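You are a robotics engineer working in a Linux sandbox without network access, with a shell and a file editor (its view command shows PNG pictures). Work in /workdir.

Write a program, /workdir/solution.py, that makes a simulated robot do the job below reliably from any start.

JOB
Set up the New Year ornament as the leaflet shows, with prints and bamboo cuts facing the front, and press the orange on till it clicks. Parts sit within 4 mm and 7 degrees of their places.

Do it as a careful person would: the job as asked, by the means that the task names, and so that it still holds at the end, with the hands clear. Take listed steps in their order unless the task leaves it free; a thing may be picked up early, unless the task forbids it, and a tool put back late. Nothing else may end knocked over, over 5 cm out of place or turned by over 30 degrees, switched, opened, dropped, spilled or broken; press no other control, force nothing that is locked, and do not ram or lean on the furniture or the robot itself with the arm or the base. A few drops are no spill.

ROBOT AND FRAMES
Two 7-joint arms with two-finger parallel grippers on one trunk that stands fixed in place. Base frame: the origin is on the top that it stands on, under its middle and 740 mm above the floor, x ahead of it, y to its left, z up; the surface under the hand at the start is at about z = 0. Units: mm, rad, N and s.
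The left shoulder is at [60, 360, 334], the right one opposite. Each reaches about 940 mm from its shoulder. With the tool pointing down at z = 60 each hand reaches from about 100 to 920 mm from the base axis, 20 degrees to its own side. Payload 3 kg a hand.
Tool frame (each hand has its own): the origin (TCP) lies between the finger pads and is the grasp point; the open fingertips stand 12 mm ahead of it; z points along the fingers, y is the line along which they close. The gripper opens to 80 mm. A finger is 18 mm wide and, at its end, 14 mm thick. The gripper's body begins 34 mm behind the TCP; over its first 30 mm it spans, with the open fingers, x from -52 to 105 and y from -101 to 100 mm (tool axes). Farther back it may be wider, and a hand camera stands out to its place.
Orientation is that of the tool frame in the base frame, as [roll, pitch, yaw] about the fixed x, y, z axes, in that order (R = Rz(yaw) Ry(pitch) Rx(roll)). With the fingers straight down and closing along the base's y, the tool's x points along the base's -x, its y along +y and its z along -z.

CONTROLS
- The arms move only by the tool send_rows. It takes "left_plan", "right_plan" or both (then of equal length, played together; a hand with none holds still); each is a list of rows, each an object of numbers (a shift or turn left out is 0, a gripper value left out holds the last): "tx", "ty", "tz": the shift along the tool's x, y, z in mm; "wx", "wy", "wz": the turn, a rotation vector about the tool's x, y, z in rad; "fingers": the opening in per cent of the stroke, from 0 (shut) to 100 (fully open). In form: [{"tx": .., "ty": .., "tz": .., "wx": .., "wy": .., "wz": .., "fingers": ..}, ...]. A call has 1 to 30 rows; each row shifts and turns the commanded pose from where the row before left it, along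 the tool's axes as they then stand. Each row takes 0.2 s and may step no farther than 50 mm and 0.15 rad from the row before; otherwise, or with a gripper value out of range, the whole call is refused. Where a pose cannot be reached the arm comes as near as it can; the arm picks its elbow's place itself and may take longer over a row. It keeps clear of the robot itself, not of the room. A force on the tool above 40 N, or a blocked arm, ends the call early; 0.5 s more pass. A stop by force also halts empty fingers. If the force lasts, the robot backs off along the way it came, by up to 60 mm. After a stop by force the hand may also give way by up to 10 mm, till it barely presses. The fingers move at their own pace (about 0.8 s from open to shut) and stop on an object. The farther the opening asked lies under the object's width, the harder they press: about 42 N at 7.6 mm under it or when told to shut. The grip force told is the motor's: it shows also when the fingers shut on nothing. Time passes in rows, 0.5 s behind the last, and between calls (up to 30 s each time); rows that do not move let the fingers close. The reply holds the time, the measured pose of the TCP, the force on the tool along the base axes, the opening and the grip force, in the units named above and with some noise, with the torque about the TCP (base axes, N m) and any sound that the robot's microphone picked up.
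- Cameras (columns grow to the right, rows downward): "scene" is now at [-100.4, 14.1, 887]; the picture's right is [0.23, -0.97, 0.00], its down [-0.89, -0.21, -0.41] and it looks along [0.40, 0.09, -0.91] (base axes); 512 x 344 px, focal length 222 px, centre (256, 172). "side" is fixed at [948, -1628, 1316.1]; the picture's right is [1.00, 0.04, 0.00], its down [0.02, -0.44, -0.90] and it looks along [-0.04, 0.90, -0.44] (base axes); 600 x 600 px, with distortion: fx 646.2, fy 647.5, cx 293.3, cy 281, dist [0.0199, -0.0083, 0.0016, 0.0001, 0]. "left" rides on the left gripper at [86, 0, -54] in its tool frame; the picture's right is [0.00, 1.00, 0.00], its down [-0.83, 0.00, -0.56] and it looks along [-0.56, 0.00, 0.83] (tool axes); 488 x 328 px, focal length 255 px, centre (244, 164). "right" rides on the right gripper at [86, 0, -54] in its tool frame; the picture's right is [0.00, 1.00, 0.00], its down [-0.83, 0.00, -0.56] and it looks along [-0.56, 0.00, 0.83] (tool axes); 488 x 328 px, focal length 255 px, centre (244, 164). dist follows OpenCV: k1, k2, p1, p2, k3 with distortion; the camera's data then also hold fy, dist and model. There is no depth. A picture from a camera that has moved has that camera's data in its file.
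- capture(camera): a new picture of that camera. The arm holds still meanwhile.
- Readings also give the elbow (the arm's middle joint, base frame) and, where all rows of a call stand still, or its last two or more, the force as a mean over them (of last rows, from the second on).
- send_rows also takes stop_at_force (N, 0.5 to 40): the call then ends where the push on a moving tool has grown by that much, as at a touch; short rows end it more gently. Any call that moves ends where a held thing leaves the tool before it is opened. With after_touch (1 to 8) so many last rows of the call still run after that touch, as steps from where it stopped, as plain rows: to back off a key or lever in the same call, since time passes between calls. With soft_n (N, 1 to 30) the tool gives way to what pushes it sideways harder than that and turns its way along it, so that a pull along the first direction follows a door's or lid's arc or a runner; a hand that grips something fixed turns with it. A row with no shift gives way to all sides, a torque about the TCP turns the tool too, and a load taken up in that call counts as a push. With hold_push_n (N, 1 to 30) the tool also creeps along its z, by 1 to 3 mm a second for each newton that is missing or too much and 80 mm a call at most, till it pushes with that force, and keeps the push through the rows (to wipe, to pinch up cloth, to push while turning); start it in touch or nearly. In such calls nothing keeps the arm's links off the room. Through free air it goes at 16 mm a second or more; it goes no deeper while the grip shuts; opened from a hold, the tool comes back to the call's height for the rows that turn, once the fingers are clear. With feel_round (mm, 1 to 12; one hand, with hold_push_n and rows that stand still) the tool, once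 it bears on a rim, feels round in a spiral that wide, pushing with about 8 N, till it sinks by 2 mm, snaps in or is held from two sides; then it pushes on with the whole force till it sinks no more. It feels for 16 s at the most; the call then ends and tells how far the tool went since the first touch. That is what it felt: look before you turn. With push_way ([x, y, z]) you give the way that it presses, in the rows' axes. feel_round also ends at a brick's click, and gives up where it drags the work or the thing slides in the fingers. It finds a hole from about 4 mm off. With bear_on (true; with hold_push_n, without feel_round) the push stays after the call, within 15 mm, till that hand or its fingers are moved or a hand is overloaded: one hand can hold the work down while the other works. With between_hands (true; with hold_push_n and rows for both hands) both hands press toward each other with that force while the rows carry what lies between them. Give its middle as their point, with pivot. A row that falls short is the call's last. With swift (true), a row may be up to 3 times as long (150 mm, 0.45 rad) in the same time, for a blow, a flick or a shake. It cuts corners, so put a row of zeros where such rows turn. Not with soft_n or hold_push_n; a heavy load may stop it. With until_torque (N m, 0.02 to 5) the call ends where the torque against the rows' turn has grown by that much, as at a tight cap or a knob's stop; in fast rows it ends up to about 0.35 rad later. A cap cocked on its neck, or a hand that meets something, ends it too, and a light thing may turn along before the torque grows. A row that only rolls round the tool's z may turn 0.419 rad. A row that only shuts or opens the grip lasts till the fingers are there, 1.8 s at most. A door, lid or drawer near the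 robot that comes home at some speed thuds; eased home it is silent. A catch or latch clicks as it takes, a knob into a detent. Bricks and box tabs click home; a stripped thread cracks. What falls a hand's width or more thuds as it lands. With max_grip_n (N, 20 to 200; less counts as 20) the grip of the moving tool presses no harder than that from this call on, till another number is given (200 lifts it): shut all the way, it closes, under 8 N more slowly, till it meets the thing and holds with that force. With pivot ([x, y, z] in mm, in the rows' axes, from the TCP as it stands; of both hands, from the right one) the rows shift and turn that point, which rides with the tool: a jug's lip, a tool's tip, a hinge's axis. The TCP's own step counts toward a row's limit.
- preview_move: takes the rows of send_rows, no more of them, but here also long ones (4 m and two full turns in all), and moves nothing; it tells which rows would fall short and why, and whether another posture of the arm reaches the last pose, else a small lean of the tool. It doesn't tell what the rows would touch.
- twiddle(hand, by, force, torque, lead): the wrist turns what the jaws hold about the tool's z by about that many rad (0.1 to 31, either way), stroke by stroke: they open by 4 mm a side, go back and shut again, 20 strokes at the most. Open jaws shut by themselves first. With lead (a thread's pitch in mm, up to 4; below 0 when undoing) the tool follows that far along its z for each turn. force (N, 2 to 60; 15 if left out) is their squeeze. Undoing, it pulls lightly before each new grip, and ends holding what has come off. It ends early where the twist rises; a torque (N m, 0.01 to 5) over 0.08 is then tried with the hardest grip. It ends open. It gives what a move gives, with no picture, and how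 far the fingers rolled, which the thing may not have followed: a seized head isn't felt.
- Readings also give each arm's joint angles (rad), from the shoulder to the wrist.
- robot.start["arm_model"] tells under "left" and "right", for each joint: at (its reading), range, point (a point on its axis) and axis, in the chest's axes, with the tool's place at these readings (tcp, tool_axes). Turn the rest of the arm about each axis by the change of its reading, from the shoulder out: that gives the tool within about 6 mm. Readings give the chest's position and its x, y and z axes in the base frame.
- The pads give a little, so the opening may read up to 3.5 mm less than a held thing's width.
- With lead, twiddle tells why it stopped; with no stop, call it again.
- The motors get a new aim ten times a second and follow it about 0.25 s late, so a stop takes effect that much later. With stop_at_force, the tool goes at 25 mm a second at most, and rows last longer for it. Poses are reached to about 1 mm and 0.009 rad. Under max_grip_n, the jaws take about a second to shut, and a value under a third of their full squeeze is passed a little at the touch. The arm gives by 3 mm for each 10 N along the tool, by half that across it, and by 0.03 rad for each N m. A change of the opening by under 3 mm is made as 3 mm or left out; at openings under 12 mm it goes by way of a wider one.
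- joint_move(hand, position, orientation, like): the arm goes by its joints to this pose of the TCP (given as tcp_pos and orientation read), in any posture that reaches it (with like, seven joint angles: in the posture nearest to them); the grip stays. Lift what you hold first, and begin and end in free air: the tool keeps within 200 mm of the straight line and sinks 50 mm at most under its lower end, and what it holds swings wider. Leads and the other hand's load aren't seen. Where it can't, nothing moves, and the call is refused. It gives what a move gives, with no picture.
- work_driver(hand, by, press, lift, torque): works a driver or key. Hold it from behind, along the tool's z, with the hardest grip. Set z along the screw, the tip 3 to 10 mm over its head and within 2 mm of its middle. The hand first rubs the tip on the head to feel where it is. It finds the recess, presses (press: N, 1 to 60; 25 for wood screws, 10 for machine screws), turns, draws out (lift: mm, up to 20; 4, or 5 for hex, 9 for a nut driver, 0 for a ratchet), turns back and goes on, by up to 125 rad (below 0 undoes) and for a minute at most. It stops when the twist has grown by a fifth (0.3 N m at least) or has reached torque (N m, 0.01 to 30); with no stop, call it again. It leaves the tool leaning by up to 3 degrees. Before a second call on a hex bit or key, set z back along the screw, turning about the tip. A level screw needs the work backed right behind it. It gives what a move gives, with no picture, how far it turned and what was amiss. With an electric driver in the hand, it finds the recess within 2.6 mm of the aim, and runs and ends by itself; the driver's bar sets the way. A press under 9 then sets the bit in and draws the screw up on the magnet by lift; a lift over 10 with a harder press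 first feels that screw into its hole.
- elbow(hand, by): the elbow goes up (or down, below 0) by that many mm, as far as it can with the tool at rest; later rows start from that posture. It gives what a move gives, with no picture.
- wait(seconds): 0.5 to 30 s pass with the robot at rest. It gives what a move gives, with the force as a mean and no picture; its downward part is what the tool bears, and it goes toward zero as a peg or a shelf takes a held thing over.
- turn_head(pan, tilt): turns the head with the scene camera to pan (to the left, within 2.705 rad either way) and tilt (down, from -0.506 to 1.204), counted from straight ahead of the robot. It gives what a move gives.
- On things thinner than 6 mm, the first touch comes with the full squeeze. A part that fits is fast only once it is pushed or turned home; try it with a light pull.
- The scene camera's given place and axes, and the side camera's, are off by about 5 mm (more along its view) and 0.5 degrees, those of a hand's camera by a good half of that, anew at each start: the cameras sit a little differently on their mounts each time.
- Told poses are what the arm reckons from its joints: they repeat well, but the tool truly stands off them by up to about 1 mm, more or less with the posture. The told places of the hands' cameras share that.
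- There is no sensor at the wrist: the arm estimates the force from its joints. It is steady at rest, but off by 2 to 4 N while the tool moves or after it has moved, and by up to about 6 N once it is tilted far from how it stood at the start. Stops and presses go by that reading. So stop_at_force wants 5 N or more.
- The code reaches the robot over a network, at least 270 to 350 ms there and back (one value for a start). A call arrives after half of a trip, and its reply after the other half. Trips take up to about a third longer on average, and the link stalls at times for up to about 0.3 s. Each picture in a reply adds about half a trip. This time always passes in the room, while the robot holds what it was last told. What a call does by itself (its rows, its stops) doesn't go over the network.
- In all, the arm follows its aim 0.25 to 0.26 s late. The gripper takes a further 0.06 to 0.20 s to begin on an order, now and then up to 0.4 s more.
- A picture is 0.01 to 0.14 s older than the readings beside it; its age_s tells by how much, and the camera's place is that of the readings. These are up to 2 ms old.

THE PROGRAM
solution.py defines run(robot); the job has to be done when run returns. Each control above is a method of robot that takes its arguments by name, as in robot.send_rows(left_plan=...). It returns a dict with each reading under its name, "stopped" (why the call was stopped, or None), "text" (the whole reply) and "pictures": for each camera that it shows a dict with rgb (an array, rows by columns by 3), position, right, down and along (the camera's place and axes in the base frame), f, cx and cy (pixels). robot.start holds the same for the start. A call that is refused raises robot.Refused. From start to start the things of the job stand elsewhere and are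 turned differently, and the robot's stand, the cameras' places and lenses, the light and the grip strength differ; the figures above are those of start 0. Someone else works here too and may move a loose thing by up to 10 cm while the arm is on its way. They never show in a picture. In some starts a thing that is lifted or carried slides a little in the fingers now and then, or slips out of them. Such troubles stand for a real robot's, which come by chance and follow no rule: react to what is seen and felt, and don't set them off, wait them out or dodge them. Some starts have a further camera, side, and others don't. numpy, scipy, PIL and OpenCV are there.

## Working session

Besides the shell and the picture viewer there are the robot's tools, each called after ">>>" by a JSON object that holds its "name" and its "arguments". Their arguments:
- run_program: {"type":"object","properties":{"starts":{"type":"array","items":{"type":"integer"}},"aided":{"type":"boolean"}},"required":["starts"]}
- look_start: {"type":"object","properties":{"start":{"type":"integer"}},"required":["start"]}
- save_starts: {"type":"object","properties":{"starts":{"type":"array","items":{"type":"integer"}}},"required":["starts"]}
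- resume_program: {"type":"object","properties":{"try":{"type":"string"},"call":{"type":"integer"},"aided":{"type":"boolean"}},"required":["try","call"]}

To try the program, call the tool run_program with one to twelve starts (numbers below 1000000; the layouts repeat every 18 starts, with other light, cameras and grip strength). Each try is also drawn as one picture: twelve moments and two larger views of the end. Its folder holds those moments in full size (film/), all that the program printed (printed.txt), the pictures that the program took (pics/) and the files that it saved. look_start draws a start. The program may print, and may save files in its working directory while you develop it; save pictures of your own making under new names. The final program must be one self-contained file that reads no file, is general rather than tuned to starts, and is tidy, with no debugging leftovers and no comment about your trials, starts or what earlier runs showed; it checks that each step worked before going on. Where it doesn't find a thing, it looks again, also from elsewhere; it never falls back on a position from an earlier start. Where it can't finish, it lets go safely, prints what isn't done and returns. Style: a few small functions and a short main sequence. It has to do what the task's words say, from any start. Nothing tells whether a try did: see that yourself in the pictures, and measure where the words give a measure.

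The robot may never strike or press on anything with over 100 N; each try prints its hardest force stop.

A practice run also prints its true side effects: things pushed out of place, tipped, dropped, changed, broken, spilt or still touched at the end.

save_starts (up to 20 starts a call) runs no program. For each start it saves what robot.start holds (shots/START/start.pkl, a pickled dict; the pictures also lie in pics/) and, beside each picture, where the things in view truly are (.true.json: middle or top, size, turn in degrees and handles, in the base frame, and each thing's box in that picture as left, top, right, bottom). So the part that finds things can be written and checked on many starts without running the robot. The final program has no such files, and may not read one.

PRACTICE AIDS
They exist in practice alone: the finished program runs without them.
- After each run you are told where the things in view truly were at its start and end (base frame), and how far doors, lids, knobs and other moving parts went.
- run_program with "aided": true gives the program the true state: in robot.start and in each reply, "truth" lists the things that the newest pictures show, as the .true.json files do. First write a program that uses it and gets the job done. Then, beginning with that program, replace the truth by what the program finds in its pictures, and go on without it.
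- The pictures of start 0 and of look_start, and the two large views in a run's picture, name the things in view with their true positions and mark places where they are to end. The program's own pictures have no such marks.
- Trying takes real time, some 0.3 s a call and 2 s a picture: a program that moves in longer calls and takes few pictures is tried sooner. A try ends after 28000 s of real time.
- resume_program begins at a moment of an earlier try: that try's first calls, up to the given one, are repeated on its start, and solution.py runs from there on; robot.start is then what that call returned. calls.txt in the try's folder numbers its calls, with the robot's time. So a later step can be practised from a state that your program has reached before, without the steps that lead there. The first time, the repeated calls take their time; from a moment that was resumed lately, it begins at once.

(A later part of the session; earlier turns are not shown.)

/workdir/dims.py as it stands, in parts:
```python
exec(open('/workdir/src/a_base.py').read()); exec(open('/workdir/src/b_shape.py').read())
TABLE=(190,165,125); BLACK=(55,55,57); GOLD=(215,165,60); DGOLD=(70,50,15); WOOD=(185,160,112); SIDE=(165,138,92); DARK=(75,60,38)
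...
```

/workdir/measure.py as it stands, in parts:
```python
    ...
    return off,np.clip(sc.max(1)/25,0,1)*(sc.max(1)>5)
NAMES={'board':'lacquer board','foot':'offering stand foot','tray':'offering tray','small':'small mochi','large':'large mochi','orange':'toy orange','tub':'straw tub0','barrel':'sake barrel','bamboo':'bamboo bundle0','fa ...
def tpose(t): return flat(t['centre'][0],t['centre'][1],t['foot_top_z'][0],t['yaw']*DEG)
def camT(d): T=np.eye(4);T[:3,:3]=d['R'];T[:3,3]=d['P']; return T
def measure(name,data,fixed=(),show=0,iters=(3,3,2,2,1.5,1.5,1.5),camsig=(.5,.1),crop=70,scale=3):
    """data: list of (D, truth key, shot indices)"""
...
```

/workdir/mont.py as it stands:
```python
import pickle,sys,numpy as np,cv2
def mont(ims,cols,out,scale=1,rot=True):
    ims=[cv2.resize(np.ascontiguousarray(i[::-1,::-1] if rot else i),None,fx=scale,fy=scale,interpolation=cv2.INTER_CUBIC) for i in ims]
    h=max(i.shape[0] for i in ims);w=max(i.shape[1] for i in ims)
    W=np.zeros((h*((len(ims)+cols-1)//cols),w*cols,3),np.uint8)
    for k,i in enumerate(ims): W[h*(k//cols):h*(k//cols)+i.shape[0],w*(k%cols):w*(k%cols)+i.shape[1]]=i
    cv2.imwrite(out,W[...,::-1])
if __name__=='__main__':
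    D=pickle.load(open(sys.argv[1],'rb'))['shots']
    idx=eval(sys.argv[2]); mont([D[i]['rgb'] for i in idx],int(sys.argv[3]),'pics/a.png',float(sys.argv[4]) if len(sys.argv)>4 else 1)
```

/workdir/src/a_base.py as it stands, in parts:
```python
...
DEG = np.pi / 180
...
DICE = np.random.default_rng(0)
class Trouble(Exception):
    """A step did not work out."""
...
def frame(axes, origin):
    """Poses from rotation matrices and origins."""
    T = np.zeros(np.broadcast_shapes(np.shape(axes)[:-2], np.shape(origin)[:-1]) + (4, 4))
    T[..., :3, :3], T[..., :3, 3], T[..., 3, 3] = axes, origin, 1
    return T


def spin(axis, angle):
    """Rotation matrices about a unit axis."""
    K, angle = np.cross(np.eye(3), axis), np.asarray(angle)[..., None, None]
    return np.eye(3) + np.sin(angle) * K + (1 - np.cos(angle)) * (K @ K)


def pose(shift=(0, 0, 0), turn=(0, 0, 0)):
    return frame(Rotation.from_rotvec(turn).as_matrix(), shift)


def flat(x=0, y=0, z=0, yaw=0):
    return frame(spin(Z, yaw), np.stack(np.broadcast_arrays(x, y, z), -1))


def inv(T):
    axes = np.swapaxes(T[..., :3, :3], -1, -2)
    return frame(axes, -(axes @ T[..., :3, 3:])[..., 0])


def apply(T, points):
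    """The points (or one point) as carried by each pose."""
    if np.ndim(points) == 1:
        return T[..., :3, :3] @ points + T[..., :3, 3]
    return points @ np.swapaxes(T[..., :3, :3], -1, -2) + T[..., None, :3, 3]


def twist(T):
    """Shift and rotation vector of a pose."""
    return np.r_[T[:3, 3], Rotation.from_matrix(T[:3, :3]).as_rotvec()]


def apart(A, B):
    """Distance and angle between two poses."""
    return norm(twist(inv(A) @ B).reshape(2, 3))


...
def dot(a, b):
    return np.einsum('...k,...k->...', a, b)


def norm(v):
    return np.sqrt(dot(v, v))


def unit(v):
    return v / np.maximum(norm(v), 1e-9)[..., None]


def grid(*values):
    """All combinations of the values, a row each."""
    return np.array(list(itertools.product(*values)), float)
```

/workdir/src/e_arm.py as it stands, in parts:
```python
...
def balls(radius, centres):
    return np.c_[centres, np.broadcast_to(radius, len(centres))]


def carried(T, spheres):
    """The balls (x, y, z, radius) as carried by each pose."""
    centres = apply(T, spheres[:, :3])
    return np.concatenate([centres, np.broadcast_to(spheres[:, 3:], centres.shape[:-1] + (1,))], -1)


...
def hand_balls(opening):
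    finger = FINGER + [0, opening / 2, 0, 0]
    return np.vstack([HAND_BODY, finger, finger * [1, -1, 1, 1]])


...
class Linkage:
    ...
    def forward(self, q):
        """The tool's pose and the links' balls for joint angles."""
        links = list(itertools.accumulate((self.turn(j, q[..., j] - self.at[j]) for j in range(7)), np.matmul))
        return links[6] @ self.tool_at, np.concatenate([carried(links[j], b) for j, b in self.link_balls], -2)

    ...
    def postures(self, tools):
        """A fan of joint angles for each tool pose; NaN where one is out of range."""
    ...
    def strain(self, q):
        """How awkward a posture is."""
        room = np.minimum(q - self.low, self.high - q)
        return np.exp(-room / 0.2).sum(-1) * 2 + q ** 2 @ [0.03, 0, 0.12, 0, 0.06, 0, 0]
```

View /workdir/pics/a.png

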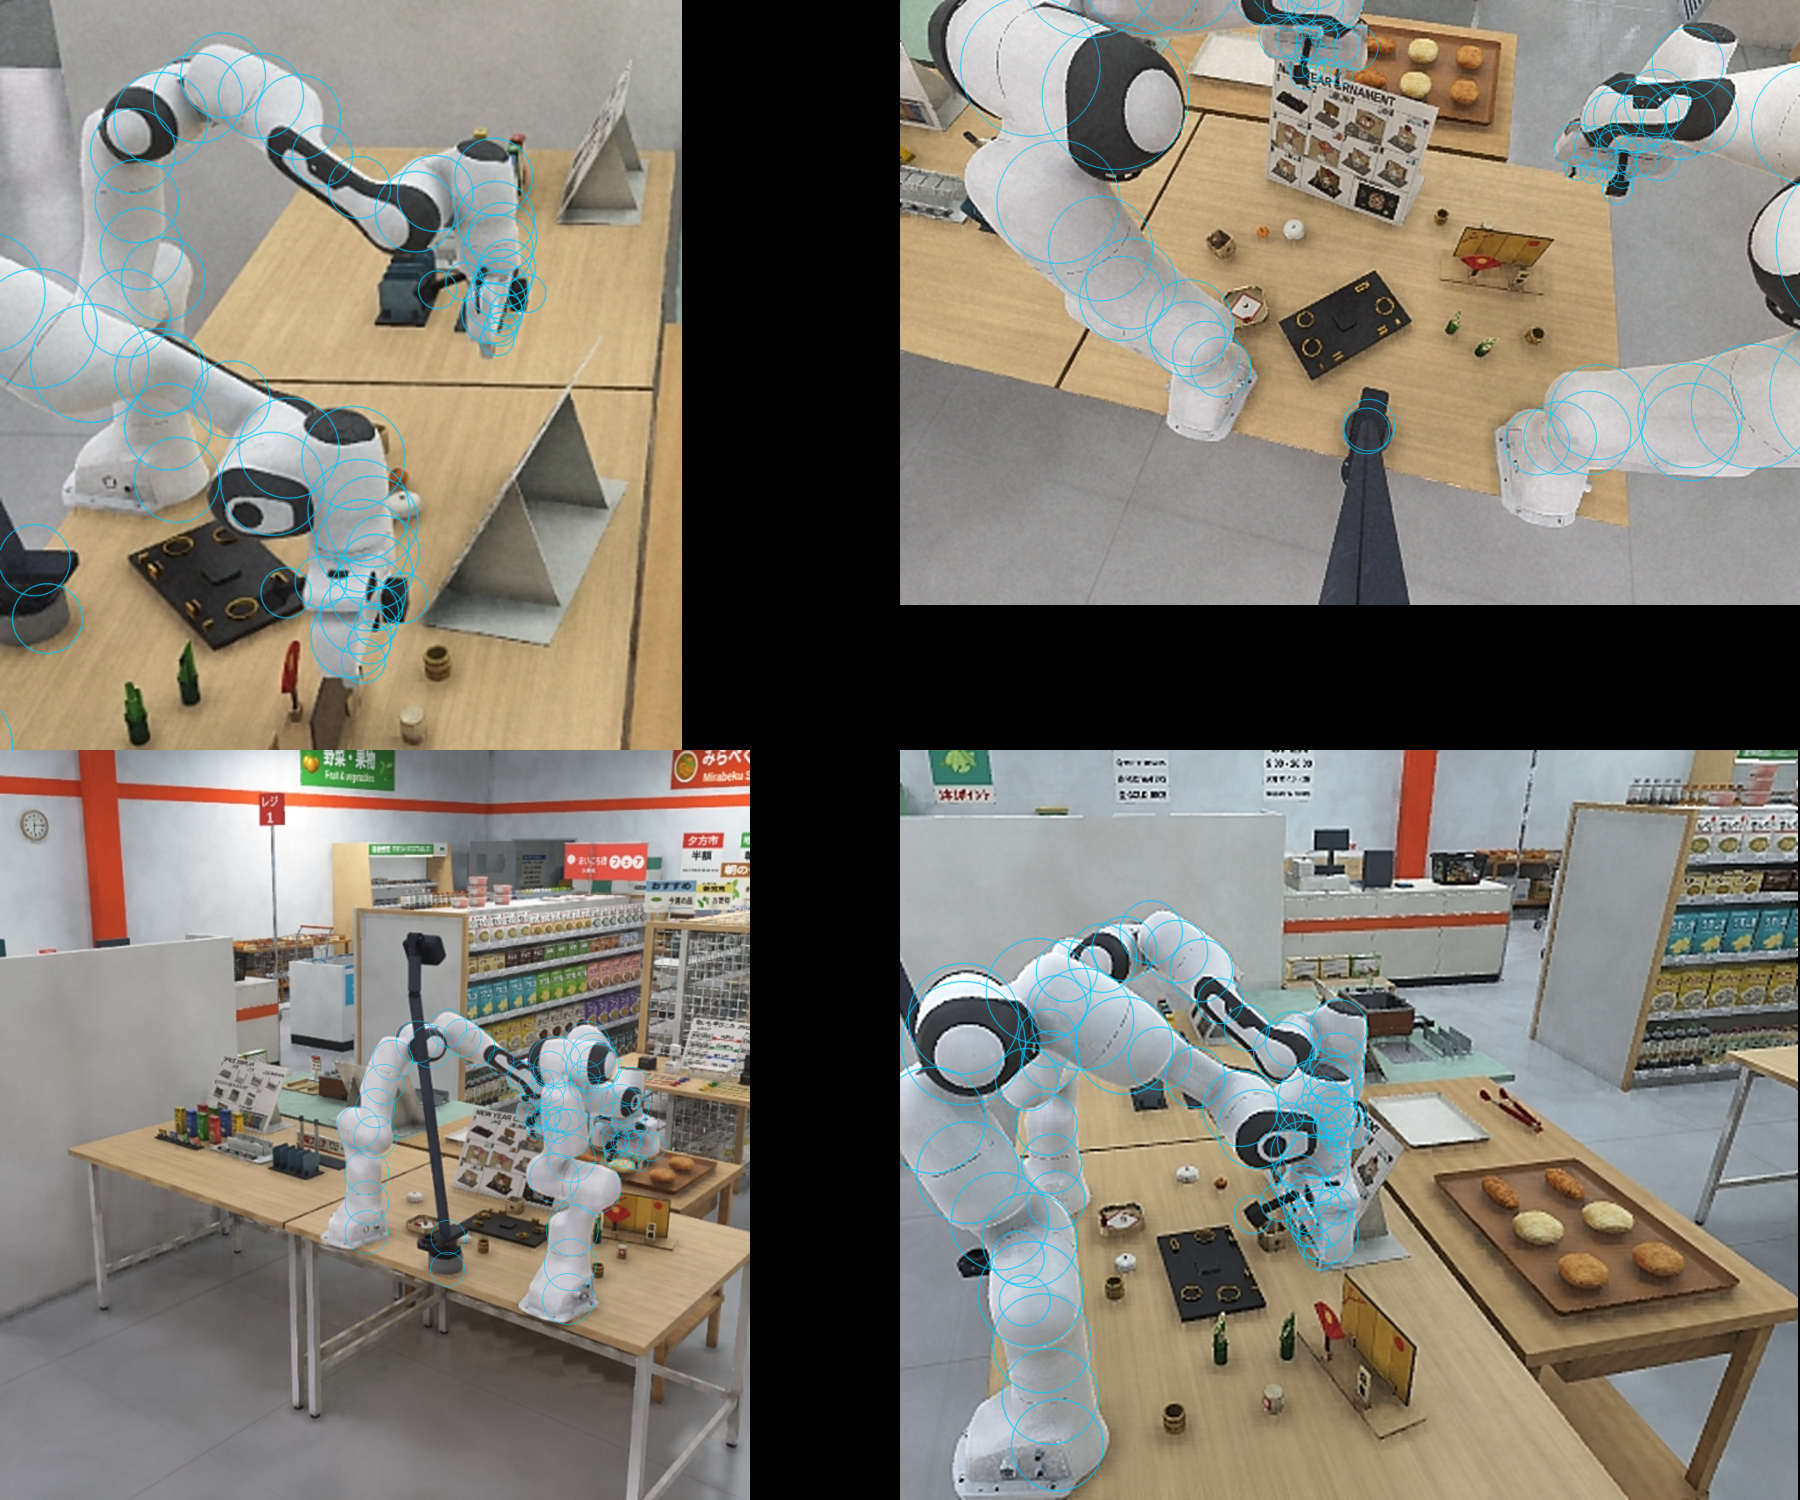

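```bash
cd /workdir && cp src/a_base.py /tmp/a_base_new.py && mkdir -p old && cat > old/README <<'E'
dims.py/measure.py exec the old a_base/b_shape kept here
E
cp src/b_shape.py old/b_shape.py && cp src/a_base.py old/a_base.py && sed -i "s#/workdir/src/#/workdir/old/#g" dims.py
cat > src/b_shape.py <<'E'
# ---------------------------------------------------------------- meshes and blocks

def circle(r, n=32):
    a = np.arange(n) * 2 * np.pi / n
    return r * np.c_[np.cos(a), np.sin(a)]


def arc(r, half_angle, n=13):
    """Points on a circle, left and right of its top."""
    a = np.linspace(half_angle, -half_angle, n)
    return r * np.c_[np.sin(a), np.cos(a)]


def rect(a, b):
    return np.array([[a, -b], [a, b], [-a, b], [-a, -b]], float)


def octagon(half, cut):
    corner = np.array([[half, half - cut], [half - cut, half]])
    return np.vstack([corner @ spin(Z, k * np.pi / 2)[:2, :2].T for k in range(4)])


def loft(*rows, at=np.eye(4)):
    """A skin over rows of (outline, height, colour up to the next outline), running out, up and in."""
    points = np.array([np.c_[line, np.broadcast_to(z, len(line))] for line, z, _ in rows])
    return apply(at, points), np.array([colour for _, _, colour in rows[:-1]], float)


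def lathe(*rows, at=np.eye(4), n=32):
    return loft(*[(circle(r, n), z, colour) for r, z, colour in rows], at=at)


def slab(line, low, high, side, top=None, at=np.eye(4)):
    top, hub = top or side, line * 0 + line.mean(0)
    return loft((hub, low, side), (line, low, side), (line, high, top), (hub, high, top), at=at)


def tube(outer, inner, low, high, side, top, inside, at=np.eye(4)):
    return loft((outer, low, side), (outer, high, top), (inner, high, inside), (inner, low, top), (outer, low, top),
                at=at)


def cast(faces, rays):
    """The nearest triangle along each ray from the origin, and 1 / its depth (0 for a miss)."""
    if not len(faces):
        return np.zeros(len(rays), int), np.zeros(len(rays))
    solve = np.linalg.inv(faces).transpose(2, 0, 1).astype(np.float32)
    a, b, c = rays.astype(np.float32) @ solve.transpose(0, 2, 1)
    nearness = (a + b + c) * (np.minimum(np.minimum(a, b), c) >= 0)
    return nearness.argmax(1), nearness.max(1)


class Shape:
    """Coloured triangles, the edges that may show in a picture, and dots spread over the surface."""
    SIDES = unit(np.delete(grid(*[(-1, 0, 1)] * 3), 13, 0))

    def __init__(self, *skins):
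        faces, colours, ends, sides, marked = [], [], [], [], []
        for points, colour in skins:
            ahead = np.roll(points, -1, 1)
            normal = unit(np.cross(ahead[1:] - points[:-1], points[1:] - ahead[:-1]))
            for corners in ((points[:-1], ahead[:-1], ahead[1:]), (points[:-1], ahead[1:], points[1:])):
                faces.append(np.stack(corners, 2).reshape(-1, 3, 3))
                colours.append(np.repeat(colour, points.shape[1], 0))
            change = np.r_[True, (colour[1:] != colour[:-1]).any(1), True]
            padded = np.concatenate([normal[:1], normal, normal[-1:]])
            ends += [np.stack([points, ahead], 2), np.stack([points[:-1], points[1:]], 2)]
            sides += [np.stack([padded[:-1], padded[1:]], 2), np.stack([np.roll(normal, 1, 1), normal], 2)]
            marked += [np.repeat(change, points.shape[1]), np.zeros(normal[..., 0].size, bool)]
        faces, colours = np.concatenate(faces), np.concatenate(colours)
        span = np.cross(faces[:, 1] - faces[:, 0], faces[:, 2] - faces[:, 0]) / 2
        real = norm(span) > 1e-6
        self.faces, self.colours, self.normals = faces[real], colours[real], unit(span[real])
        self.ends, self.sides = (np.concatenate([a.reshape(-1, 2, 3) for a in part]) for part in (ends, sides))
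        self.marked = np.concatenate(marked) | (dot(self.sides[:, 0], self.sides[:, 1]) < 0.75)
        self.corners = np.unique(self.faces.reshape(-1, 3).round(1), axis=0)
        self.middle = (self.corners.min(0) + self.corners.max(0)) / 2
        self.radius = norm(self.corners - self.middle).max()
        self.scatter(norm(span[real]))

    def scatter(self, areas, n=900):
        """Spreads the dots, and notes the area that each shows towards each of SIDES."""
        which = DICE.permutation(np.searchsorted(np.cumsum(areas), (np.arange(n) + 0.5) / n * areas.sum()))
        self.dots = np.einsum('nc,nck->nk', DICE.dirichlet([1, 1, 1], n), self.faces[which])
        self.dot_colours, self.shown = self.colours[which], np.zeros((len(self.SIDES), n))
        for side, shown in zip(self.SIDES, self.shown):
            eye = self.middle + 6 * self.radius * side
            faces, rays, facing = self.faces - eye, self.dots - eye, self.normals[which] @ side
            nearness = cast(faces[dot(self.normals, faces[:, 0]) < -1e-3], rays)[1]
            shown[:] = np.maximum(facing, 0) * (nearness < 1 + 0.05 / norm(rays)) * areas.sum() / n


def block(a, b, low, high, at=np.eye(4), corner=0, wall=1000):
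    """Something to keep clear of: a box of half sizes a and b, perhaps with round corners or hollow."""
    return at @ flat(z=(low + high) / 2), np.array([a, b, (high - low) / 2]), corner, wall


def drum(r, low, high, at=np.eye(4)):
    return block(r, r, low, high, at, corner=r)


def clearance(spheres, blocks, floor=0, far=50):
    """Least distance of each set of balls from the blocks and a level floor, up to `far`."""
    centres, radii = spheres.reshape(-1, 4)[:, :3], spheres.reshape(-1, 4)[:, 3]
    least = np.minimum(centres[:, 2] - radii - floor, far)
    low = np.flatnonzero(centres[:, 2] - radii < far + max((T[2, 3] + abs(T[2, :3]) @ h for T, h, _, _ in blocks)))
    for T, half, corner, wall in blocks:
        near = low[norm(centres[low] - T[:3, 3]) - radii[low] < norm(half) + far]
        x, y, z = (abs((centres[near] - T[:3, 3]) @ T[:3, :3]) - half + [corner, corner, 0]).T
        side = np.where((x > 0) & (y > 0), np.hypot(x, y), np.maximum(x, y)) - corner
        side = np.maximum(side, -side - wall)
        distance = np.where((side > 0) & (z > 0), np.hypot(side, z), np.maximum(side, z))
        least[near] = np.minimum(least[near], distance - radii[near])
    return least.reshape(spheres.shape[:-1]).min(-1)
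E
cat > src/c_parts.py <<'E'
# ---------------------------------------------------------------- the things

TABLE = (190, 165, 125)
BLACK, INK, GOLD, BRASS = (55, 55, 57), (36, 33, 31), (215, 165, 60), (80, 58, 18)
WOOD, DIM_WOOD, DARK_WOOD, FLOOR = (185, 160, 112), (140, 115, 75), (75, 60, 38), (140, 120, 80)
WHITE, DIM_WHITE, PAPER, CARD = (205, 203, 200), (165, 162, 155), (165, 162, 155), (140, 140, 135)
RED, DARK_RED, ORANGE, LEAF_GOLD = (155, 38, 38), (100, 25, 25), (205, 105, 30), (165, 122, 38)
STRAW, DIM_STRAW, ROPE, BROWN = (170, 140, 70), (125, 98, 48), (45, 35, 22), (130, 85, 40)
CREAM, DIM_CREAM, BEECH, DIM_BEECH = (195, 190, 162), (150, 140, 112), (165, 135, 95), (130, 100, 65)
GREEN, PINE, CUT, PITH = (55, 110, 42), (26, 50, 28), (200, 195, 155), (150, 140, 92)
UPRIGHT = pose(turn=(np.pi / 2, 0, 0))
DOWN = np.diag([-1.0, 1.0, -1.0, 1.0])
LEAN = pose((0, -96, 0), (62.3 * DEG, 0, 0))
POLES = ((0, 6, 91.5), (-5.3, -3, 73.5), (5.3, -3, 59.5))
ALL_ROUND, ACROSS, ALONG = range(0, 360, 15), (0, 180), (90, 270)


class Kind:
    """A mesh, its blocks, and its holds: (point, width, headings of the hand, dislike).

    `period` is the turn after which it looks the same; 0 for a round thing."""

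    def __init__(self, name, skins, blocks, holds=(), period=360):
        self.name, self.shape, self.blocks, self.holds, self.period = name, Shape(*skins), blocks, holds, period


def clips(y, low, high, side, top):
    return [slab(rect(10, 1.7), low, high, side, top, flat(x, y + k)) for x in (-60, 60) for k in (-4.8, 4.8)]


def bun(radii, heights, peg):
    rows = [(r, z, DIM_WHITE if z < 0.6 * heights[-1] else DIM_WHITE) for r, z in zip(radii, heights)]
    return lathe((7, 0, DIM_WHITE), *rows, (peg[0], heights[-1], DIM_WHITE), (*peg, DIM_WHITE), (0, peg[1], None), n=40)


def pole(x, y, z):
    outer, inner = circle(5.2, 16), circle(3.3, 16)
    return loft((outer, 27, GREEN), (outer, z + 1.6 * outer[:, 1], CUT), (inner, z + 1.6 * inner[:, 1], PITH),
                (inner * 0, z, PITH), at=flat(x, y))


def hold_on_poles(heading):
    across = spin(Z, heading * DEG)[:, 1]
    offsets = np.array(POLES) @ across
    return 56 * Z + across * (offsets.max() + offsets.min()) / 2, np.ptp(offsets) + 10.4, [heading], heading % 60 / 60


BOARD = Kind('board', [
    slab(rect(138, 82), 0, 14, INK, BLACK), slab(octagon(22.8, 5), 14, 21, INK, BLACK), *clips(70, 14, 31, BRASS, GOLD),
    *[tube(circle(r + 2), circle(r), 14, 22, BRASS, GOLD, BRASS, flat(x, y))
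      for x, y, r in ((-100, 18, 19), (100, 18, 19), (80, -50, 17))],
    tube(rect(16.5, 6), rect(14.4, 3.9), 14, 26, BRASS, GOLD, BRASS, flat(-80, -52)),
    *[slab(rect(2.5, 6.4), 14, 29, BRASS, GOLD, flat(x, 70)) for x in (-103.5, 103.5)]],
    [block(138, 82, 0, 22), block(106, 7, 0, 32, flat(0, 70)), block(17, 6, 0, 27, flat(-80, -52))])
HOLDER = Kind('holder', [
    slab(rect(130, 45), 0, 8, DIM_BEECH, BEECH), *clips(30, 8, 28, DIM_BEECH, BEECH),
    tube(rect(9.5, 5.5), rect(7.3, 3.4), 8, 26, DIM_BEECH, BEECH, DARK_WOOD, flat(-50, -30)),
    tube(rect(16.5, 6), rect(14.4, 3.9), 8, 22, DIM_BEECH, BEECH, DARK_WOOD, flat(60, -30))],
    [block(130, 45, 0, 28)])
LEAFLET = Kind('leaflet', [
    slab(rect(210, 148.5) + [0, 148.5], -1.5, 0, CARD, PAPER, LEAN), slab(rect(210, 96), 0, 1.5, CARD)],
    [block(215, 152, -60, 6, LEAN @ flat(0, 148.5)), block(215, 60, 0, 170, flat(0, 45))])
FOOT = Kind('foot', [tube(octagon(27, 7.6), octagon(24, 6), 0, 44, DIM_WOOD, WOOD, DARK_WOOD)],
            [block(27, 27, 0, 44, corner=8)], [((0, 0, 30), 54, ACROSS + ALONG, 0)], period=90)
SCREEN = Kind('screen', [
    slab(rect(100, 2), 0, 125, INK), slab(rect(97.6, 60) + [0, 62.5], 0, 2.2, LEAF_GOLD, at=UPRIGHT),
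    slab(circle(12.4, 16) + [64.3, 102.5], 2, 2.4, RED, at=UPRIGHT)],
    [block(100, 2, 0, 125)], [((0, 0, 106), 4, ACROSS, 0)])
TRAY = Kind('tray', [
    loft((octagon(0, 0), 8, DIM_WOOD), (octagon(50, 16), 8, DIM_WOOD), (octagon(50, 16), 25, WOOD),
         (octagon(47, 14.2), 25, DARK_WOOD), (octagon(47, 14.2), 11, FLOOR), (octagon(0, 0), 11, FLOOR)),
    slab(octagon(22.8, 5), 0, 8, DARK_WOOD), lathe((45, 11.3, RED), (38, 11.3, WHITE), (0, 11.3, WHITE), n=4),
    slab(circle(6, 16), 11, 21.5, DIM_WOOD, WOOD, flat(0, -5)),
    tube(rect(9.5, 5.5), rect(7.35, 3.45), 11, 29, DARK_RED, RED, INK, flat(0, 38))],
    [block(50, 50, 8, 25, corner=22, wall=3), block(50, 50, 8, 11, corner=22), drum(6, 0, 21.5, flat(0, -5)),
     block(9.5, 5.5, 11, 29, flat(0, 38))],
    [((0, -5, 24.5), 12, ALL_ROUND, 0.5), ((0, -48.5, 24.5), 3, ACROSS, 0),
     ((-48.5, 0, 24.5), 3, ALONG, 0), ((48.5, 0, 24.5), 3, ALONG, 0)])
LARGE = Kind('large mochi', [bun((22, 26, 28.5, 29, 28.2, 26.2, 22.5, 14), (0, 2.6, 6.5, 12, 17, 21, 24, 26), (4.8, 34))],
             [block(29, 29, 0, 26, corner=29), drum(5, 0, 34)], [((0, 0, 20), 58, ALL_ROUND, 0)], period=0)
FAN = Kind('fan', [
    slab(np.vstack([[0, 40], arc(56, 58 * DEG) + [0, 50]]), -1.5, 1.5, RED, at=UPRIGHT), slab(rect(5.9, 2), 0, 50, INK),
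    slab(circle(11, 16) + [0, 89], 1, 1.7, LEAF_GOLD, at=UPRIGHT)],
    [block(6, 2, 0, 60), block(30, 1.5, 55, 106), block(48, 1.5, 68, 96)], [((0, 0, 88), 3, ACROSS, 0)])
SMALL = Kind('small mochi', [bun((17.3, 20.5, 22.5, 23, 22, 20.5, 17.4, 11), (0, 2.2, 5.5, 10, 14.3, 17.6, 20.2, 22), (3.5, 29))],
             [drum(23, 0, 22), drum(4, 0, 29)], [((0, 0, 17), 46, ALL_ROUND, 0)], period=0)
FRUIT = Kind('orange', [lathe(*[(r, z, ORANGE) for r, z in zip((4, 7, 11, 14, 15.5, 15, 13, 9, 3, 0),
                                                                (0, 0, 2.5, 6, 11, 16, 20, 23, 24.7, 24.7))])],
             [drum(15, 0, 25)], [((0, 0, 16.5), 30, ALL_ROUND, 0)], period=0)
TUB = Kind('tub', [lathe((0, 0, DIM_STRAW), (17, 0, DIM_STRAW), (17.3, 11, ROPE), (17.3, 14, DIM_STRAW), (17.3, 24, ROPE),
                         (17.3, 27, DIM_STRAW), (17, 34, STRAW), (13.8, 34, DARK_WOOD), (12.8, 4, ROPE), (0, 4, ROPE))],
           [drum(17, 0, 34)], [((0, 0, 26), 34, ALL_ROUND, 0)], period=0)
BAMBOO = Kind('bamboo', [slab(circle(11.5), 0, 27, PINE), *[pole(*p) for p in POLES]],
              [drum(11.5, 0, 36), *[drum(5.2, 0, z + 8, flat(x, y)) for x, y, z in POLES]],
              [hold_on_poles(heading) for heading in range(0, 360, 30)])
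BARREL = Kind('barrel', [
    lathe((0, 0, DIM_CREAM), (14.3, 0, DIM_CREAM), (15.9, 10, BROWN), (15.9, 11.8, DIM_CREAM), (16.2, 21, DIM_CREAM),
          (15.5, 32.7, BROWN), (15.5, 34.7, DIM_CREAM), (15, 36, CREAM), (0, 36, CREAM)),
    loft(*[(-np.vstack([arc(16.4, 37 * DEG, 9), arc(15, 37 * DEG, 9)[::-1]]), z, RED) for z in (11.8, 32.4)])],
    [drum(16, 0, 36)], [((0, 0, 26), 32, ALL_ROUND, 0)])
PLAQUE = Kind('plaque', [slab(rect(13, 2.5), 0, 66, DIM_WOOD, WOOD)], [block(13, 2.5, 0, 66)],
              [((0, 0, 52), 26, ALONG, 0), ((0, 0, 52), 5, ACROSS, 0)])


class Node:
    """A pose within a parent's; a fit to pictures may adjust it."""

    def __init__(self, T=np.eye(4), parent=None):
        self.T, self.parent = T, parent

    def chain(self):
        return (self.parent.chain() if self.parent else []) + [self]

    def world(self):
        return self.parent.world() @ self.T if self.parent else self.T

    def attach(self, parent, T=None):
        """Hands it to another parent, at the given pose in the base frame or where it is."""
        T = self.world() if T is None else T
        self.parent, self.T = parent, inv(parent.world()) @ T if parent else T


class Thing(Node):
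    def __init__(self, kind, T=np.eye(4), parent=None):
        super().__init__(T, parent)
        self.kind, self.shape, self.name = kind, kind.shape, kind.name

    def blocks(self):
        return [(self.world() @ T, *rest) for T, *rest in self.kind.blocks]
E
cat > src/d_vision.py <<'E'
# ---------------------------------------------------------------- pictures

def tint(rgb):
    """Brightness and two hues, in units of their usual scatter."""
    return np.log(np.maximum(rgb, 0) + 14) @ np.float32([[1.2, 9, -4], [1.2, -9, -4], [1.2, 0, 8]])


def agreement(a, b):
    """Log likelihood that two tints are of one colour."""
    return np.maximum(-dot(a - b, a - b) / 2, -4)


class Shot:
    """A picture from a hand's camera, with the robot's balls as they then stood."""

    def __init__(self, arm, picture, robot_balls):
        self.arm, self.stance, self.balls = arm, arm.stance, robot_balls
        self.f, self.centre = picture['f'], np.array([picture['cx'], picture['cy']]) - 0.5
        self.image = cv2.GaussianBlur(picture['rgb'].astype(np.float32), (0, 0), 0.5)
        self.size = np.array(self.image.shape[1::-1])

    def balance(self, table_colour):
        """Scales the colours so that the table looks the same in every camera and light."""
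        self.image *= np.float32(TABLE) / table_colour
        self.tint = tint(self.image)

    def camera(self):
        return self.stance.T @ self.arm.mount.T

    def view(self, thing):
        return inv(self.camera()) @ thing.world()

    def pixels(self, points):
        return points[..., :2] / np.maximum(points[..., 2:], 1) * self.f + self.centre

    def rays(self, pixels):
        return np.c_[(pixels - self.centre) / self.f, np.ones(len(pixels))]

    def within(self, pixels):
        return ((pixels > 3) & (pixels < self.size - 4)).all(-1)

    def trace(self, rays, things):
        """Depth and colour of what each ray meets; NaN where the colour is not known."""
        camera, along = self.camera(), unit(rays)
        depth = -camera[2, 3] / np.minimum(rays @ camera[2, :3], -1e-3)
        spot = apply(camera, rays * depth[:, None])
        colour = np.where(on_table(spot)[:, None], TABLE, np.nan)
        for thing in things:
            view, shape = self.view(thing), thing.shape
            near = np.flatnonzero(norm(np.cross(along, apply(view, shape.middle))) < shape.radius)
            if len(near):
                faces = apply(view, shape.faces.reshape(-1, 3)).reshape(-1, 3, 3)
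                front = np.flatnonzero(dot(shape.normals @ view[:3, :3].T, faces[:, 0]) < -1e-3)
                which, nearness = cast(faces[front], rays[near])
                hit = nearness * depth[near] > 1
                depth[near[hit]], colour[near[hit]] = 1 / nearness[hit], shape.colours[front[which[hit]]]
        spheres = carried(inv(camera), self.balls)
        spheres = spheres[(norm(spheres[:, :3]) > spheres[:, 3] + 30) & (spheres[:, 2] > 0)].astype(np.float32)
        ahead = along.astype(np.float32) @ spheres[:, :3].T
        inside = (spheres[:, 3] + 1.5) ** 2 - dot(spheres[:, :3], spheres[:, :3]) + ahead ** 2
        robot = np.where((inside > 0) & (ahead > 0), ahead - np.sqrt(abs(inside)), np.inf).min(1) * along[:, 2]
        colour[robot < depth] = np.nan
        return np.minimum(depth, robot), colour

    def outline(self, thing, things):
        """Points on the edges that a thing should show, their directions, and the colour steps across them."""
        view, shape = self.view(thing), thing.shape
        ends = apply(view, shape.ends.reshape(-1, 3)).reshape(-1, 2, 3)
        facing = dot(shape.sides @ view[:3, :3].T, ends.mean(1)[:, None]) < 0
        edges = np.flatnonzero(facing.any(1) & shape.marked | (facing[:, 0] != facing[:, 1]))
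        lengths = norm(ends[edges, 1] - ends[edges, 0]) / np.maximum(ends[edges, :, 2].mean(1), 80) * self.f
        run, step = np.r_[0, np.cumsum(lengths)], max(2, lengths.sum() / 1200)
        marks = np.arange(step / 2, run[-1], step)
        k = np.searchsorted(run, marks) - 1
        first, way = shape.ends[edges[k], 0], np.diff(shape.ends[edges[k]], axis=1)[:, 0]
        points, way = first + way * ((marks - run[k]) / lengths[k])[:, None], unit(way)
        seen, pixels, normals = self.project(thing, points, way)
        keep = self.within(pixels) & (seen[:, 2] > 25)
        points, way, seen, pixels, normals = (a[keep] for a in (points, way, seen, pixels, normals))
        depth, colour = self.trace(self.rays(np.vstack([pixels + k * normals for k in (0, -0.7, 0.7)])), things)
        keep, (_, before, after) = np.split(depth, 3)[0] > seen[:, 2] - 0.6, np.split(colour, 3)
        return points[keep], way[keep], (after - before)[keep]

    def project(self, thing, points, way):
        """Edge points in the camera's frame, their pixels, and the edges' normals in the picture."""
        view = self.view(thing)
        seen, pixels = apply(view, points), self.pixels(apply(view, points))
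        return seen, pixels, unit(self.pixels(apply(view, points + 0.1 * way)) - pixels) @ [[0, -1], [1, 0]]

    def seek(self, pixels, normals, steps, reach):
        """How far along each normal the picture has the expected edge, and how clearly (0 to 1)."""
        s, rows = np.arange(-np.ceil(reach) - 1, np.ceil(reach) + 1.1, 0.5), np.arange(len(pixels))
        line, side = pixels[:, None] + normals[:, None] * s[:, None], (normals @ [[0, 1], [-1, 0]])[:, None]
        profile = sum(cv2.remap(self.image, np.float32(line + k * side), None, cv2.INTER_CUBIC) for k in (-1, 0, 1)) / 3
        slope, s = profile[:, 2:] - profile[:, :-2], s[2:-2]
        answer = np.where(norm(steps)[:, None] > 45, dot(slope, unit(steps)[:, None]), norm(slope))
        left, middle, right = answer[:, :-2], answer[:, 1:-1], answer[:, 2:]
        peaks = np.where((middle >= left) & (middle > right), middle, 0) * np.exp(-(s / reach) ** 2 / 2)
        best = peaks.argmax(1)
        a, b, c, strength = left[rows, best], middle[rows, best], right[rows, best], peaks[rows, best]
        offset = s[best] + np.clip((a - c) / np.minimum(a - 2 * b + c, -1e-6), -1, 1) / 4
        return offset, np.clip(strength / 25, 0, 1) * (strength > 4)

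    def set_backdrop(self, things):
        """Notes for each pixel how near the known things are, and how well they explain its colour."""
        columns, rows = self.size // 4
        depth, colour = self.trace(self.rays(grid(range(rows), range(columns))[:, ::-1] * 4 + 1.5), things)
        self.depth, colour = (cv2.resize(np.float32(a).reshape(rows, columns, -1), tuple(self.size.tolist()),
                                         interpolation=cv2.INTER_NEAREST) for a in (depth, colour))
        lit, shaded = (agreement(self.tint, tint(colour * np.float32(k))) for k in (1, 0.65))
        self.explained = np.nan_to_num(np.maximum(lit, shaded - 0.5), nan=-0.5)

    def likeness(self, shape, poses, dots):
        """For each pose, how much better the shape explains the colours than the backdrop, and its area in view."""
        views = np.float32(inv(self.camera()) @ poses)
        score, area = np.zeros((2, len(poses)))
        middle = apply(views, shape.middle)
        which = np.flatnonzero((abs(middle[:, :2]) < middle[:, 2:] * self.size / 2 / self.f + shape.radius).all(1))
        for part in np.array_split(which, len(which) * dots // 200000 + 1):
            shown = shape.shown[((inv(views[part])[:, :3, 3] - shape.middle) @ shape.SIDES.T).argmax(1), :dots]
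            points = apply(views[part], np.float32(shape.dots[:dots]))
            pixels = self.pixels(points)
            u, v = np.moveaxis(np.clip(pixels + 0.5, 0, self.size - 1).astype(int), -1, 0)
            weight = shown * self.within(pixels) * (points[..., 2] < self.depth[v, u] + 6) * (points[..., 2] > 25)
            weight *= self.f / np.maximum(points[..., 2], 100) * len(shape.dots) / dots
            gain = agreement(self.tint[v, u], tint(np.float32(shape.dot_colours[:dots]))) - self.explained[v, u]
            score[part], area[part] = (weight * gain).sum(1), weight.sum(1)
        return score, area


def on_table(points):
    return (points[..., 0] > -40) & (points[..., 0] < 780) & (abs(points[..., 1]) < 760)


def leeway(shift, turn, lift=None, tilt=None):
    """How far a fit may move a node (one sigma, in mm and degrees), along and about its own axes."""
    lift, tilt = lift or shift, tilt or turn
    return np.array([shift, shift, lift, tilt * DEG, tilt * DEG, turn * DEG])


def fit(shots, subjects, things, loose, reaches=(4, 3, 2, 1.5, 1.5)):
    """Adjusts the loose nodes (node: leeway) till the subjects' edges lie on those in the pictures."""
    nodes, outlines = list(loose), {}
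    before, sigma = [inv(node.T) for node in nodes], np.concatenate(list(loose.values()))
    for turn, reach in enumerate(reaches):
        slopes, offsets, weights = [np.zeros((0, len(sigma)))], [[]], [[]]
        for shot, thing in itertools.product(shots, subjects):
            if turn == 0 or reaches[turn - 1] > 3:
                outlines[shot, thing] = shot.outline(thing, things)
            points, way, steps = outlines[shot, thing]
            if not len(points):
                continue
            seen, pixels, normals = shot.project(thing, points, way)
            offset, weight = shot.seek(pixels, normals, steps, reach)
            pull = np.c_[normals, -dot(normals, seen[:, :2]) / seen[:, 2]] * shot.f / seen[:, 2:]
            slope = np.zeros((len(points), len(nodes), 6))
            for sign, chain in ((1, thing.chain()), (-1, (shot.stance, shot.arm.mount))):
                T = inv(shot.camera())
                for node in chain:
                    T = T @ node.T
                    if node in loose:
                        levers = np.cross(seen - T[:3, 3], pull)
                        slope[:, nodes.index(node)] += sign * np.c_[pull @ T[:3, :3], levers @ T[:3, :3]]
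            slopes.append(slope.reshape(len(points), -1))
            offsets.append(offset)
            weights.append(weight)
        J, offset, weight = map(np.concatenate, (slopes, offsets, weights))
        moved, change = np.concatenate([twist(T @ node.T) for T, node in zip(before, nodes)]), np.zeros(len(sigma))
        for scale in reach / np.array([1.5, 2, 3, 4, 4]):
            W = J.T * weight / (1 + ((offset - J @ change) / scale) ** 2)
            change = np.linalg.solve(W @ J + np.diag(sigma ** -2), W @ offset - moved / sigma ** 2)
        for node, step in zip(nodes, change.reshape(-1, 2, 3)):
            node.T = node.T @ pose(*step)


def support(shots, subjects, things):
    """The share of the subjects' strong edges that the pictures show within a pixel, and their number."""
    found = expected = 0
    for shot, thing in itertools.product(shots, subjects):
        points, way, steps = shot.outline(thing, things)
        strong = norm(steps) > 45
        if strong.any():
            _, pixels, normals = shot.project(thing, points[strong], way[strong])
            offset, weight = shot.seek(pixels, normals, steps[strong], 1.5)
            found, expected = found + ((abs(offset) < 1) & (weight > 0.2)).sum(), expected + strong.sum()
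    return found / max(expected, 1), expected
E
cat > t3.py <<'E'
import time;t=time.time()
for f in 'a_base','b_shape','c_parts','d_vision','e_arm': exec(open(f'src/{f}.py').read())
print(time.time()-t)
E
python t3.py
```

```text
0.6491248607635498
```

```bash
cd /workdir && cat > src/f_motion.py <<'E'
# ---------------------------------------------------------------- moving

FREE_AIR = 90  # the arms travel above this, over any loose part wherever it may be
MARGIN = 18
PARKED = np.array([-1.0, -0.4, 0, 1.9, 0, 1.5, -0.8])
JOINT_WEIGHTS = np.array([1, 1, 0.8, 1, 0.6, 0.6, 0.3])
MAST = [drum(75, 0, 135), drum(35, 0, 680, pose((-20, 0, 100), (0, -0.19, 0))), drum(90, 760, 960, flat(-120))]
FINGERS = np.arange(len(HAND_BODY), len(HAND_BODY) + 2 * len(FINGER))


class Arm(Linkage):
    """An arm's readings, its camera, and what it holds."""

    def __init__(self, start, side):
        super().__init__(start, side)
        self.side, self.slip, self.load = side, Node(), None
        self.note(start)
        picture = start['pictures'][side]
        axes = Rotation.from_matrix(np.transpose([picture[k] for k in ('right', 'down', 'along')])).as_matrix()
        self.mount = Node(inv(self.tool) @ frame(axes, picture['position']))
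        self.aim, self.table_colour = self.tool, None
        base = flat(*self.points[0, :2])
        self.base = [drum(72, 0, 280, base), block(95, 95, 0, 60, base @ flat(-60), corner=40)]

    def note(self, reply):
        """Takes up the readings. `tool` is where the joints put the tool, `stance` where the pictures do."""
        def read(name):
            return np.array(reply[f'{self.side}_{name}'])
        self.tool = frame(Rotation.from_euler('xyz', read('orientation')).as_matrix(), read('tcp_pos'))
        self.q, self.width, self.force = read('joint angles'), float(read('gripper_width')), read('wrist_force')
        self.stance = self.slip.parent = Node(self.tool)

    def reckoned(self, tool):
        """The reading at which the tool will truly have this pose, going by the last fit."""
        return self.tool @ inv(self.stance.T) @ tool

    def rough_hand(self):
        return np.vstack([ROUGH_HAND, carried(self.slip.T @ self.load.T, bulk(self.load))]) if self.load else ROUGH_HAND

    def rough_balls(self, q):
        tool, links = self.forward(q)
        return np.concatenate([links, carried(tool, self.rough_hand())], -2)


def bulk(thing):
    """A few balls that cover a thing."""
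    return balls(8, np.unique((np.vstack([thing.shape.corners, thing.shape.dots[:40]]) / 12).round(), axis=0) * 12)


class Cell:
    """The robot and the things known to stand around it."""

    def __init__(self, robot):
        self.robot, self.things, self.floor = robot, [], 280
        self.arms = [Arm(robot.start, side) for side in ('left', 'right')]

    def other(self, arm):
        return self.arms[arm is self.arms[0]]

    def call(self, control, **arguments):
        try:
            reply = getattr(self.robot, control)(**arguments)
        except self.robot.Refused as refusal:
            raise Trouble(f'{control} was refused: {refusal}') from None
        for arm in self.arms:
            arm.note(reply)
        return reply

    def blocks(self, without=()):
        left_out = [*without, *(arm.load for arm in self.arms)]
        standing = [b for thing in self.things if thing not in left_out for b in thing.blocks()]
        return MAST + self.arms[0].base + self.arms[1].base + standing

    def shoot(self, *arms):
        """Pictures from these hands, once they have come to rest."""
        self.call('wait', seconds=0.5)
        spheres = [part for a in self.arms for part in (a.forward(a.q)[1], carried(a.tool, hand_balls(a.width)))]
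        spheres += [balls(80, np.linspace(a.points[0] * [1, 1, 0], a.points[0], 5)) for a in self.arms]
        spheres = np.vstack([*spheres, balls(60, [[0, 0, 20], [0, 0, 90]])])
        shots = [Shot(arm, self.robot.capture(camera=arm.side)['pictures'][arm.side], spheres) for arm in arms]
        for shot in shots:
            if shot.arm.table_colour is not None:
                shot.balance(shot.arm.table_colour)
        return shots

    def slide(self, arm, tool, step=40, **options):
        """Moves the tool in a straight line. Gives the last reply."""
        start, way = arm.aim, twist(inv(arm.aim) @ tool)
        count = int(max(norm(way[:3]) / step, norm(way[3:]) / 0.1)) + 1
        rows = []
        for k in range(1, count + 1):
            row = twist(inv(arm.aim) @ start @ pose(*way.reshape(2, 3) * k / count))
            row = np.r_[row[:3].round(1), row[3:].round(3)]
            arm.aim = arm.aim @ pose(row[:3], row[3:])
            rows.append(dict(zip(('tx', 'ty', 'tz', 'wx', 'wy', 'wz'), row.tolist())))
        for k in range(0, count, 30):
            reply = self.call('send_rows', **{f'{arm.side}_plan': rows[k:k + 30]}, **options)
            if reply['stopped']:
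                break
        if reply['stopped'] or (apart(arm.aim, arm.tool) > (2.5, 0.03)).any():
            arm.aim = arm.tool
        return reply

    def reach(self, arm, tool, step=40, **options):
        """Slides to a pose that nothing should keep the hand from."""
        for _ in range(2):
            reply = self.slide(arm, tool, step, **options)
            if reply['stopped']:
                raise Trouble(f'the {arm.side} hand was stopped: {reply["stopped"]}')
            if (apart(tool, arm.tool) < (2.5, 0.03)).all():
                return
        raise Trouble(f'the {arm.side} hand fell short')

    def grip(self, arm, opening, **options):
        self.call('send_rows', **{f'{arm.side}_plan': [{'fingers': min(opening / 0.8, 100)}]}, **options)

    def room(self, arm, q, others=None):
        """How much more than the margins each posture keeps from everything; below 0 it is too near."""
        spheres, other = arm.rough_balls(q), self.other(arm)
        others = other.rough_balls(other.q) if others is None else others
        return np.minimum.reduce([clearance(spheres[..., 5:, :], self.blocks(), self.floor) - MARGIN,
                                  gap(spheres, others) - 25, own_room(spheres)])

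    def route(self, arm, goal):
        """Postures from here to the goal, with a clear straight way between each two."""
        for spread, count in ((0, 0), (0.25, 60), (0.5, 150), (0.9, 300)):
            extra = arm.q + DICE.uniform(-0.1, 1.1, (count, 1)) * (goal - arm.q) + DICE.normal(0, spread, (count, 7))
            nodes = np.vstack([arm.q, goal, np.clip(extra, arm.low + 0.15, arm.high - 0.15)])
            room = self.room(arm, nodes)
            keep = (room > 8) | (np.arange(len(nodes)) < 2)
            nodes, room = nodes[keep], np.minimum(room[keep], 0) - 3
            lengths, clear = norm((nodes[:, None] - nodes) * JOINT_WEIGHTS) + 0.3, set()
            for _ in range(80):
                before = dijkstra(lengths, indices=1, return_predecessors=True)[1]
                if before[0] < 0:
                    break
                way = [0]
                while way[-1] != 1:
                    way.append(before[way[-1]])
                for a, b in set(zip(way, way[1:])) - clear:
                    along = np.linspace(nodes[a], nodes[b], int(lengths[a, b] / 0.035))
                    if self.room(arm, along).min() < min(room[a], room[b]):
                        lengths[a, b] = lengths[b, a] = 0
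                        break
                    clear.add((a, b))
                else:
                    return nodes[way]
        raise Trouble(f'the {arm.side} arm has no clear way')

    def travel(self, arm, goal):
        """Takes the arm through free air to these joint angles, in short moves."""
        if abs(goal - arm.q).max() < 0.02:
            return
        way = self.route(arm, goal)
        for a, b in zip(way, way[1:]):
            for q in np.linspace(a, b, int(abs((b - a) * JOINT_WEIGHTS).max() / 0.7) + 2)[1:]:
                tool = arm.forward(q)[0]
                reply = self.call('joint_move', hand=arm.side, position=tool[:3, 3].tolist(), like=q.tolist(),
                                  orientation=Rotation.from_matrix(tool[:3, :3]).as_euler('xyz').tolist())
                arm.aim = arm.tool if reply['stopped'] else tool
                if reply['stopped']:
                    raise Trouble(f'the {arm.side} arm was stopped: {reply["stopped"]}')

    def rise(self, arm):
        """Lifts the hand straight up into free air."""
        height = headroom(self, arm.aim[None], arm.rough_hand())[0]
        if height > 0:
            self.reach(arm, flat(z=min(height, 250)) @ arm.aim)

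    def park(self, arm):
        if abs(arm.q - PARKED).max() > 0.3:
            self.travel(arm, PARKED)

    def aim_camera(self, arms, spot, distances, tilts, dislike=None, subjects=(), others=None):
        """Takes one of the hands to where its camera has a free view of the spot. Gives that arm."""
        heading, tilt, distance = grid(np.arange(0, 360, 30) * DEG, np.multiply(tilts, DEG), distances).T
        looking_down = frame([Y, X, -Z], np.outer(distance, Z))
        cameras = flat(*spot, heading) @ frame(spin(Y, -tilt), np.zeros(3)) @ looking_down
        towards = unit(cameras[:, :3, 3] - spot)
        sight = np.stack([balls(8, spot + towards * s) for s in np.linspace(30, min(distances) - 40, 16)], 1)
        hidden = clearance(sight, self.blocks(subjects), -np.inf) < 0
        if others is not None:
            hidden |= gap(sight, others[others[:, 3] > 8]) < -8
        wish, options = 4 * hidden + distance / 200 + (dislike(towards) if dislike else 0), []
        for arm in arms:
            Q = arm.postures(cameras @ inv(arm.mount.T))
            cost = np.nan_to_num(arm.strain(Q) / 2 + norm((Q - arm.q) * JOINT_WEIGHTS) / 6, nan=np.inf) + wish[:, None]
            best = np.argsort(cost, 1)[:, :12:4]
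            Q, cost = np.take_along_axis(Q, best[..., None], 1), np.take_along_axis(cost, best, 1)
            Q, cost = Q[cost < np.inf], cost[cost < np.inf]
            if len(Q):
                options += [(c, arm, q) for c, q, room in zip(cost, Q, self.room(arm, Q, others)) if room > 3]
        for _, arm, q in sorted(options, key=lambda option: option[0])[:12:3]:
            try:
                self.travel(arm, q)
                return arm
            except Trouble as trouble:
                print(f'Trying another view: {trouble}')
        return None


def own_room(spheres):
    """How far an arm's wrist, hand and load keep from its own links."""
    return np.minimum(gap(spheres[..., :5, :], spheres[..., 12:, :]), gap(spheres[..., 5:10, :], spheres[..., 16:, :])) - 8


def headroom(cell, tools, hand):
    """How far each tool has to go up till the hand (balls) is in free air."""
    spheres = carried(tools, hand)
    least = np.maximum(cell.floor + MARGIN + 4 - (spheres[..., 2] - spheres[..., 3]).min(-1), 0)
    height, blocks = np.full(len(tools), np.inf), cell.blocks()
    for more in range(0, 220, 20):
        low = np.flatnonzero(height == np.inf)
        free = low[clearance(spheres[low] + np.outer(least[low] + more, [0, 0, 1, 0])[:, None], blocks) > MARGIN + 3]
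        height[free] = least[free] + more
    return height
E
cat > src/g_find.py <<'E'
# ---------------------------------------------------------------- finding the things

def table_colour(shots):
    pixels = grid(range(10, 480, 6), range(10, 320, 6))
    bare = [shot.image[tuple(pixels[~np.isnan(shot.trace(shot.rays(pixels), [])[1][:, 0])].astype(int).T[::-1])]
            for shot in shots]
    return np.median(np.vstack(bare), 0)


def overview(cell):
    """Pictures of the whole table from high up."""
    shots = []
    for arm in cell.arms:
        cell.grip(arm, 80)
        cell.reach(arm, flat(z=max(0, 380 - arm.aim[2, 3])) @ arm.aim)
    for arm in cell.arms:
        cell.park(arm)
    for arm in cell.arms:
        side, own = np.sign(arm.points[0, 1]), []
        for x, y in ((330, 520), (560, 280), (480, -60), (180, 100)):
            if cell.aim_camera([arm], np.array([x, side * y, 0]), (470, 520), (0, 15, 30), lambda way: 8 * (1 - way[:, 2])):
                own += cell.shoot(arm)
        cell.park(arm)
        arm.table_colour = table_colour(own)
        for shot in own:
            shot.balance(arm.table_colour)
        shots += own
    return shots
E
cat > build.py <<'E'
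"""python build.py [dev.py ...]: joins src/*.py (and any dev files) into solution.py"""
import glob,sys
parts=[open(f).read().strip('\n') for f in sorted(glob.glob('/workdir/src/*.py'))+sys.argv[1:]]
open('/workdir/solution.py','w').write('\n\n\n'.join(parts)+'\n')
E
cat > dev_survey.py <<'E'
import pickle,time
def run(robot):
    cell=Cell(robot); raw=[]; truth=[]
    init=Shot.__init__
    def keep(self,arm,picture,b):
        init(self,arm,picture,b); raw.append(dict(side=arm.side,pic=dict(picture),tool=arm.tool,balls=b))
    Shot.__init__=keep
    cap=robot.capture
    t=time.time(); shots=overview(cell); print('overview',time.time()-t,[a.table_colour for a in cell.arms])
    def tr(rep):
        for t in rep.get('truth') or []:
            if not any(u['name']==t['name'] and norm(np.subtract(u['centre'],t['centre']))<20 for u in truth): truth.append(t)
    tr(robot.start)
    for arm in cell.arms:
        cell.aim_camera([arm],np.array([380,np.sign(arm.points[0,1])*250,0]),(560,),(0,)); cell.shoot(arm); tr(cell.call('wait',seconds=.5)); cell.park(arm)
    t=[t for t in truth if t['name']=='lacquer board'][0]; n=len(raw)
    for name,kind in(('leaflet',LEAFLET),('gold screen',SCREEN)):
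        u=[u for u in truth if u['name']==name][0]; cell.things.append(Thing(kind,flat(*u['centre'][:2],u['foot_top_z'][0],u['yaw']*DEG)))
    cell.floor=FREE_AIR
    for arm in cell.arms:
        ways=[]
        for tilts in((0,),(40,),(40,),(50,)):
            if cell.aim_camera([arm],np.array([*t['centre'][:2],14]),(240,280),tilts,lambda w:sum(3*np.maximum(w[:,:2]@unit(u[:2]),0) for u in ways[1:])):
                s=cell.shoot(arm)[0]; ways.append(s.camera()[:3,3]-t['centre']); tr(cell.call('wait',seconds=.5))
        cell.park(arm)
    pickle.dump(dict(start={k:v for k,v in robot.start.items()},raw=raw,truth=truth,n=n),open('survey.pkl','wb'))
    print(len(raw),len(truth),cell.call('wait',seconds=.5)['clock'])
E
python build.py dev_survey.py && python -c "import solution"
```

```text
(no output)
```

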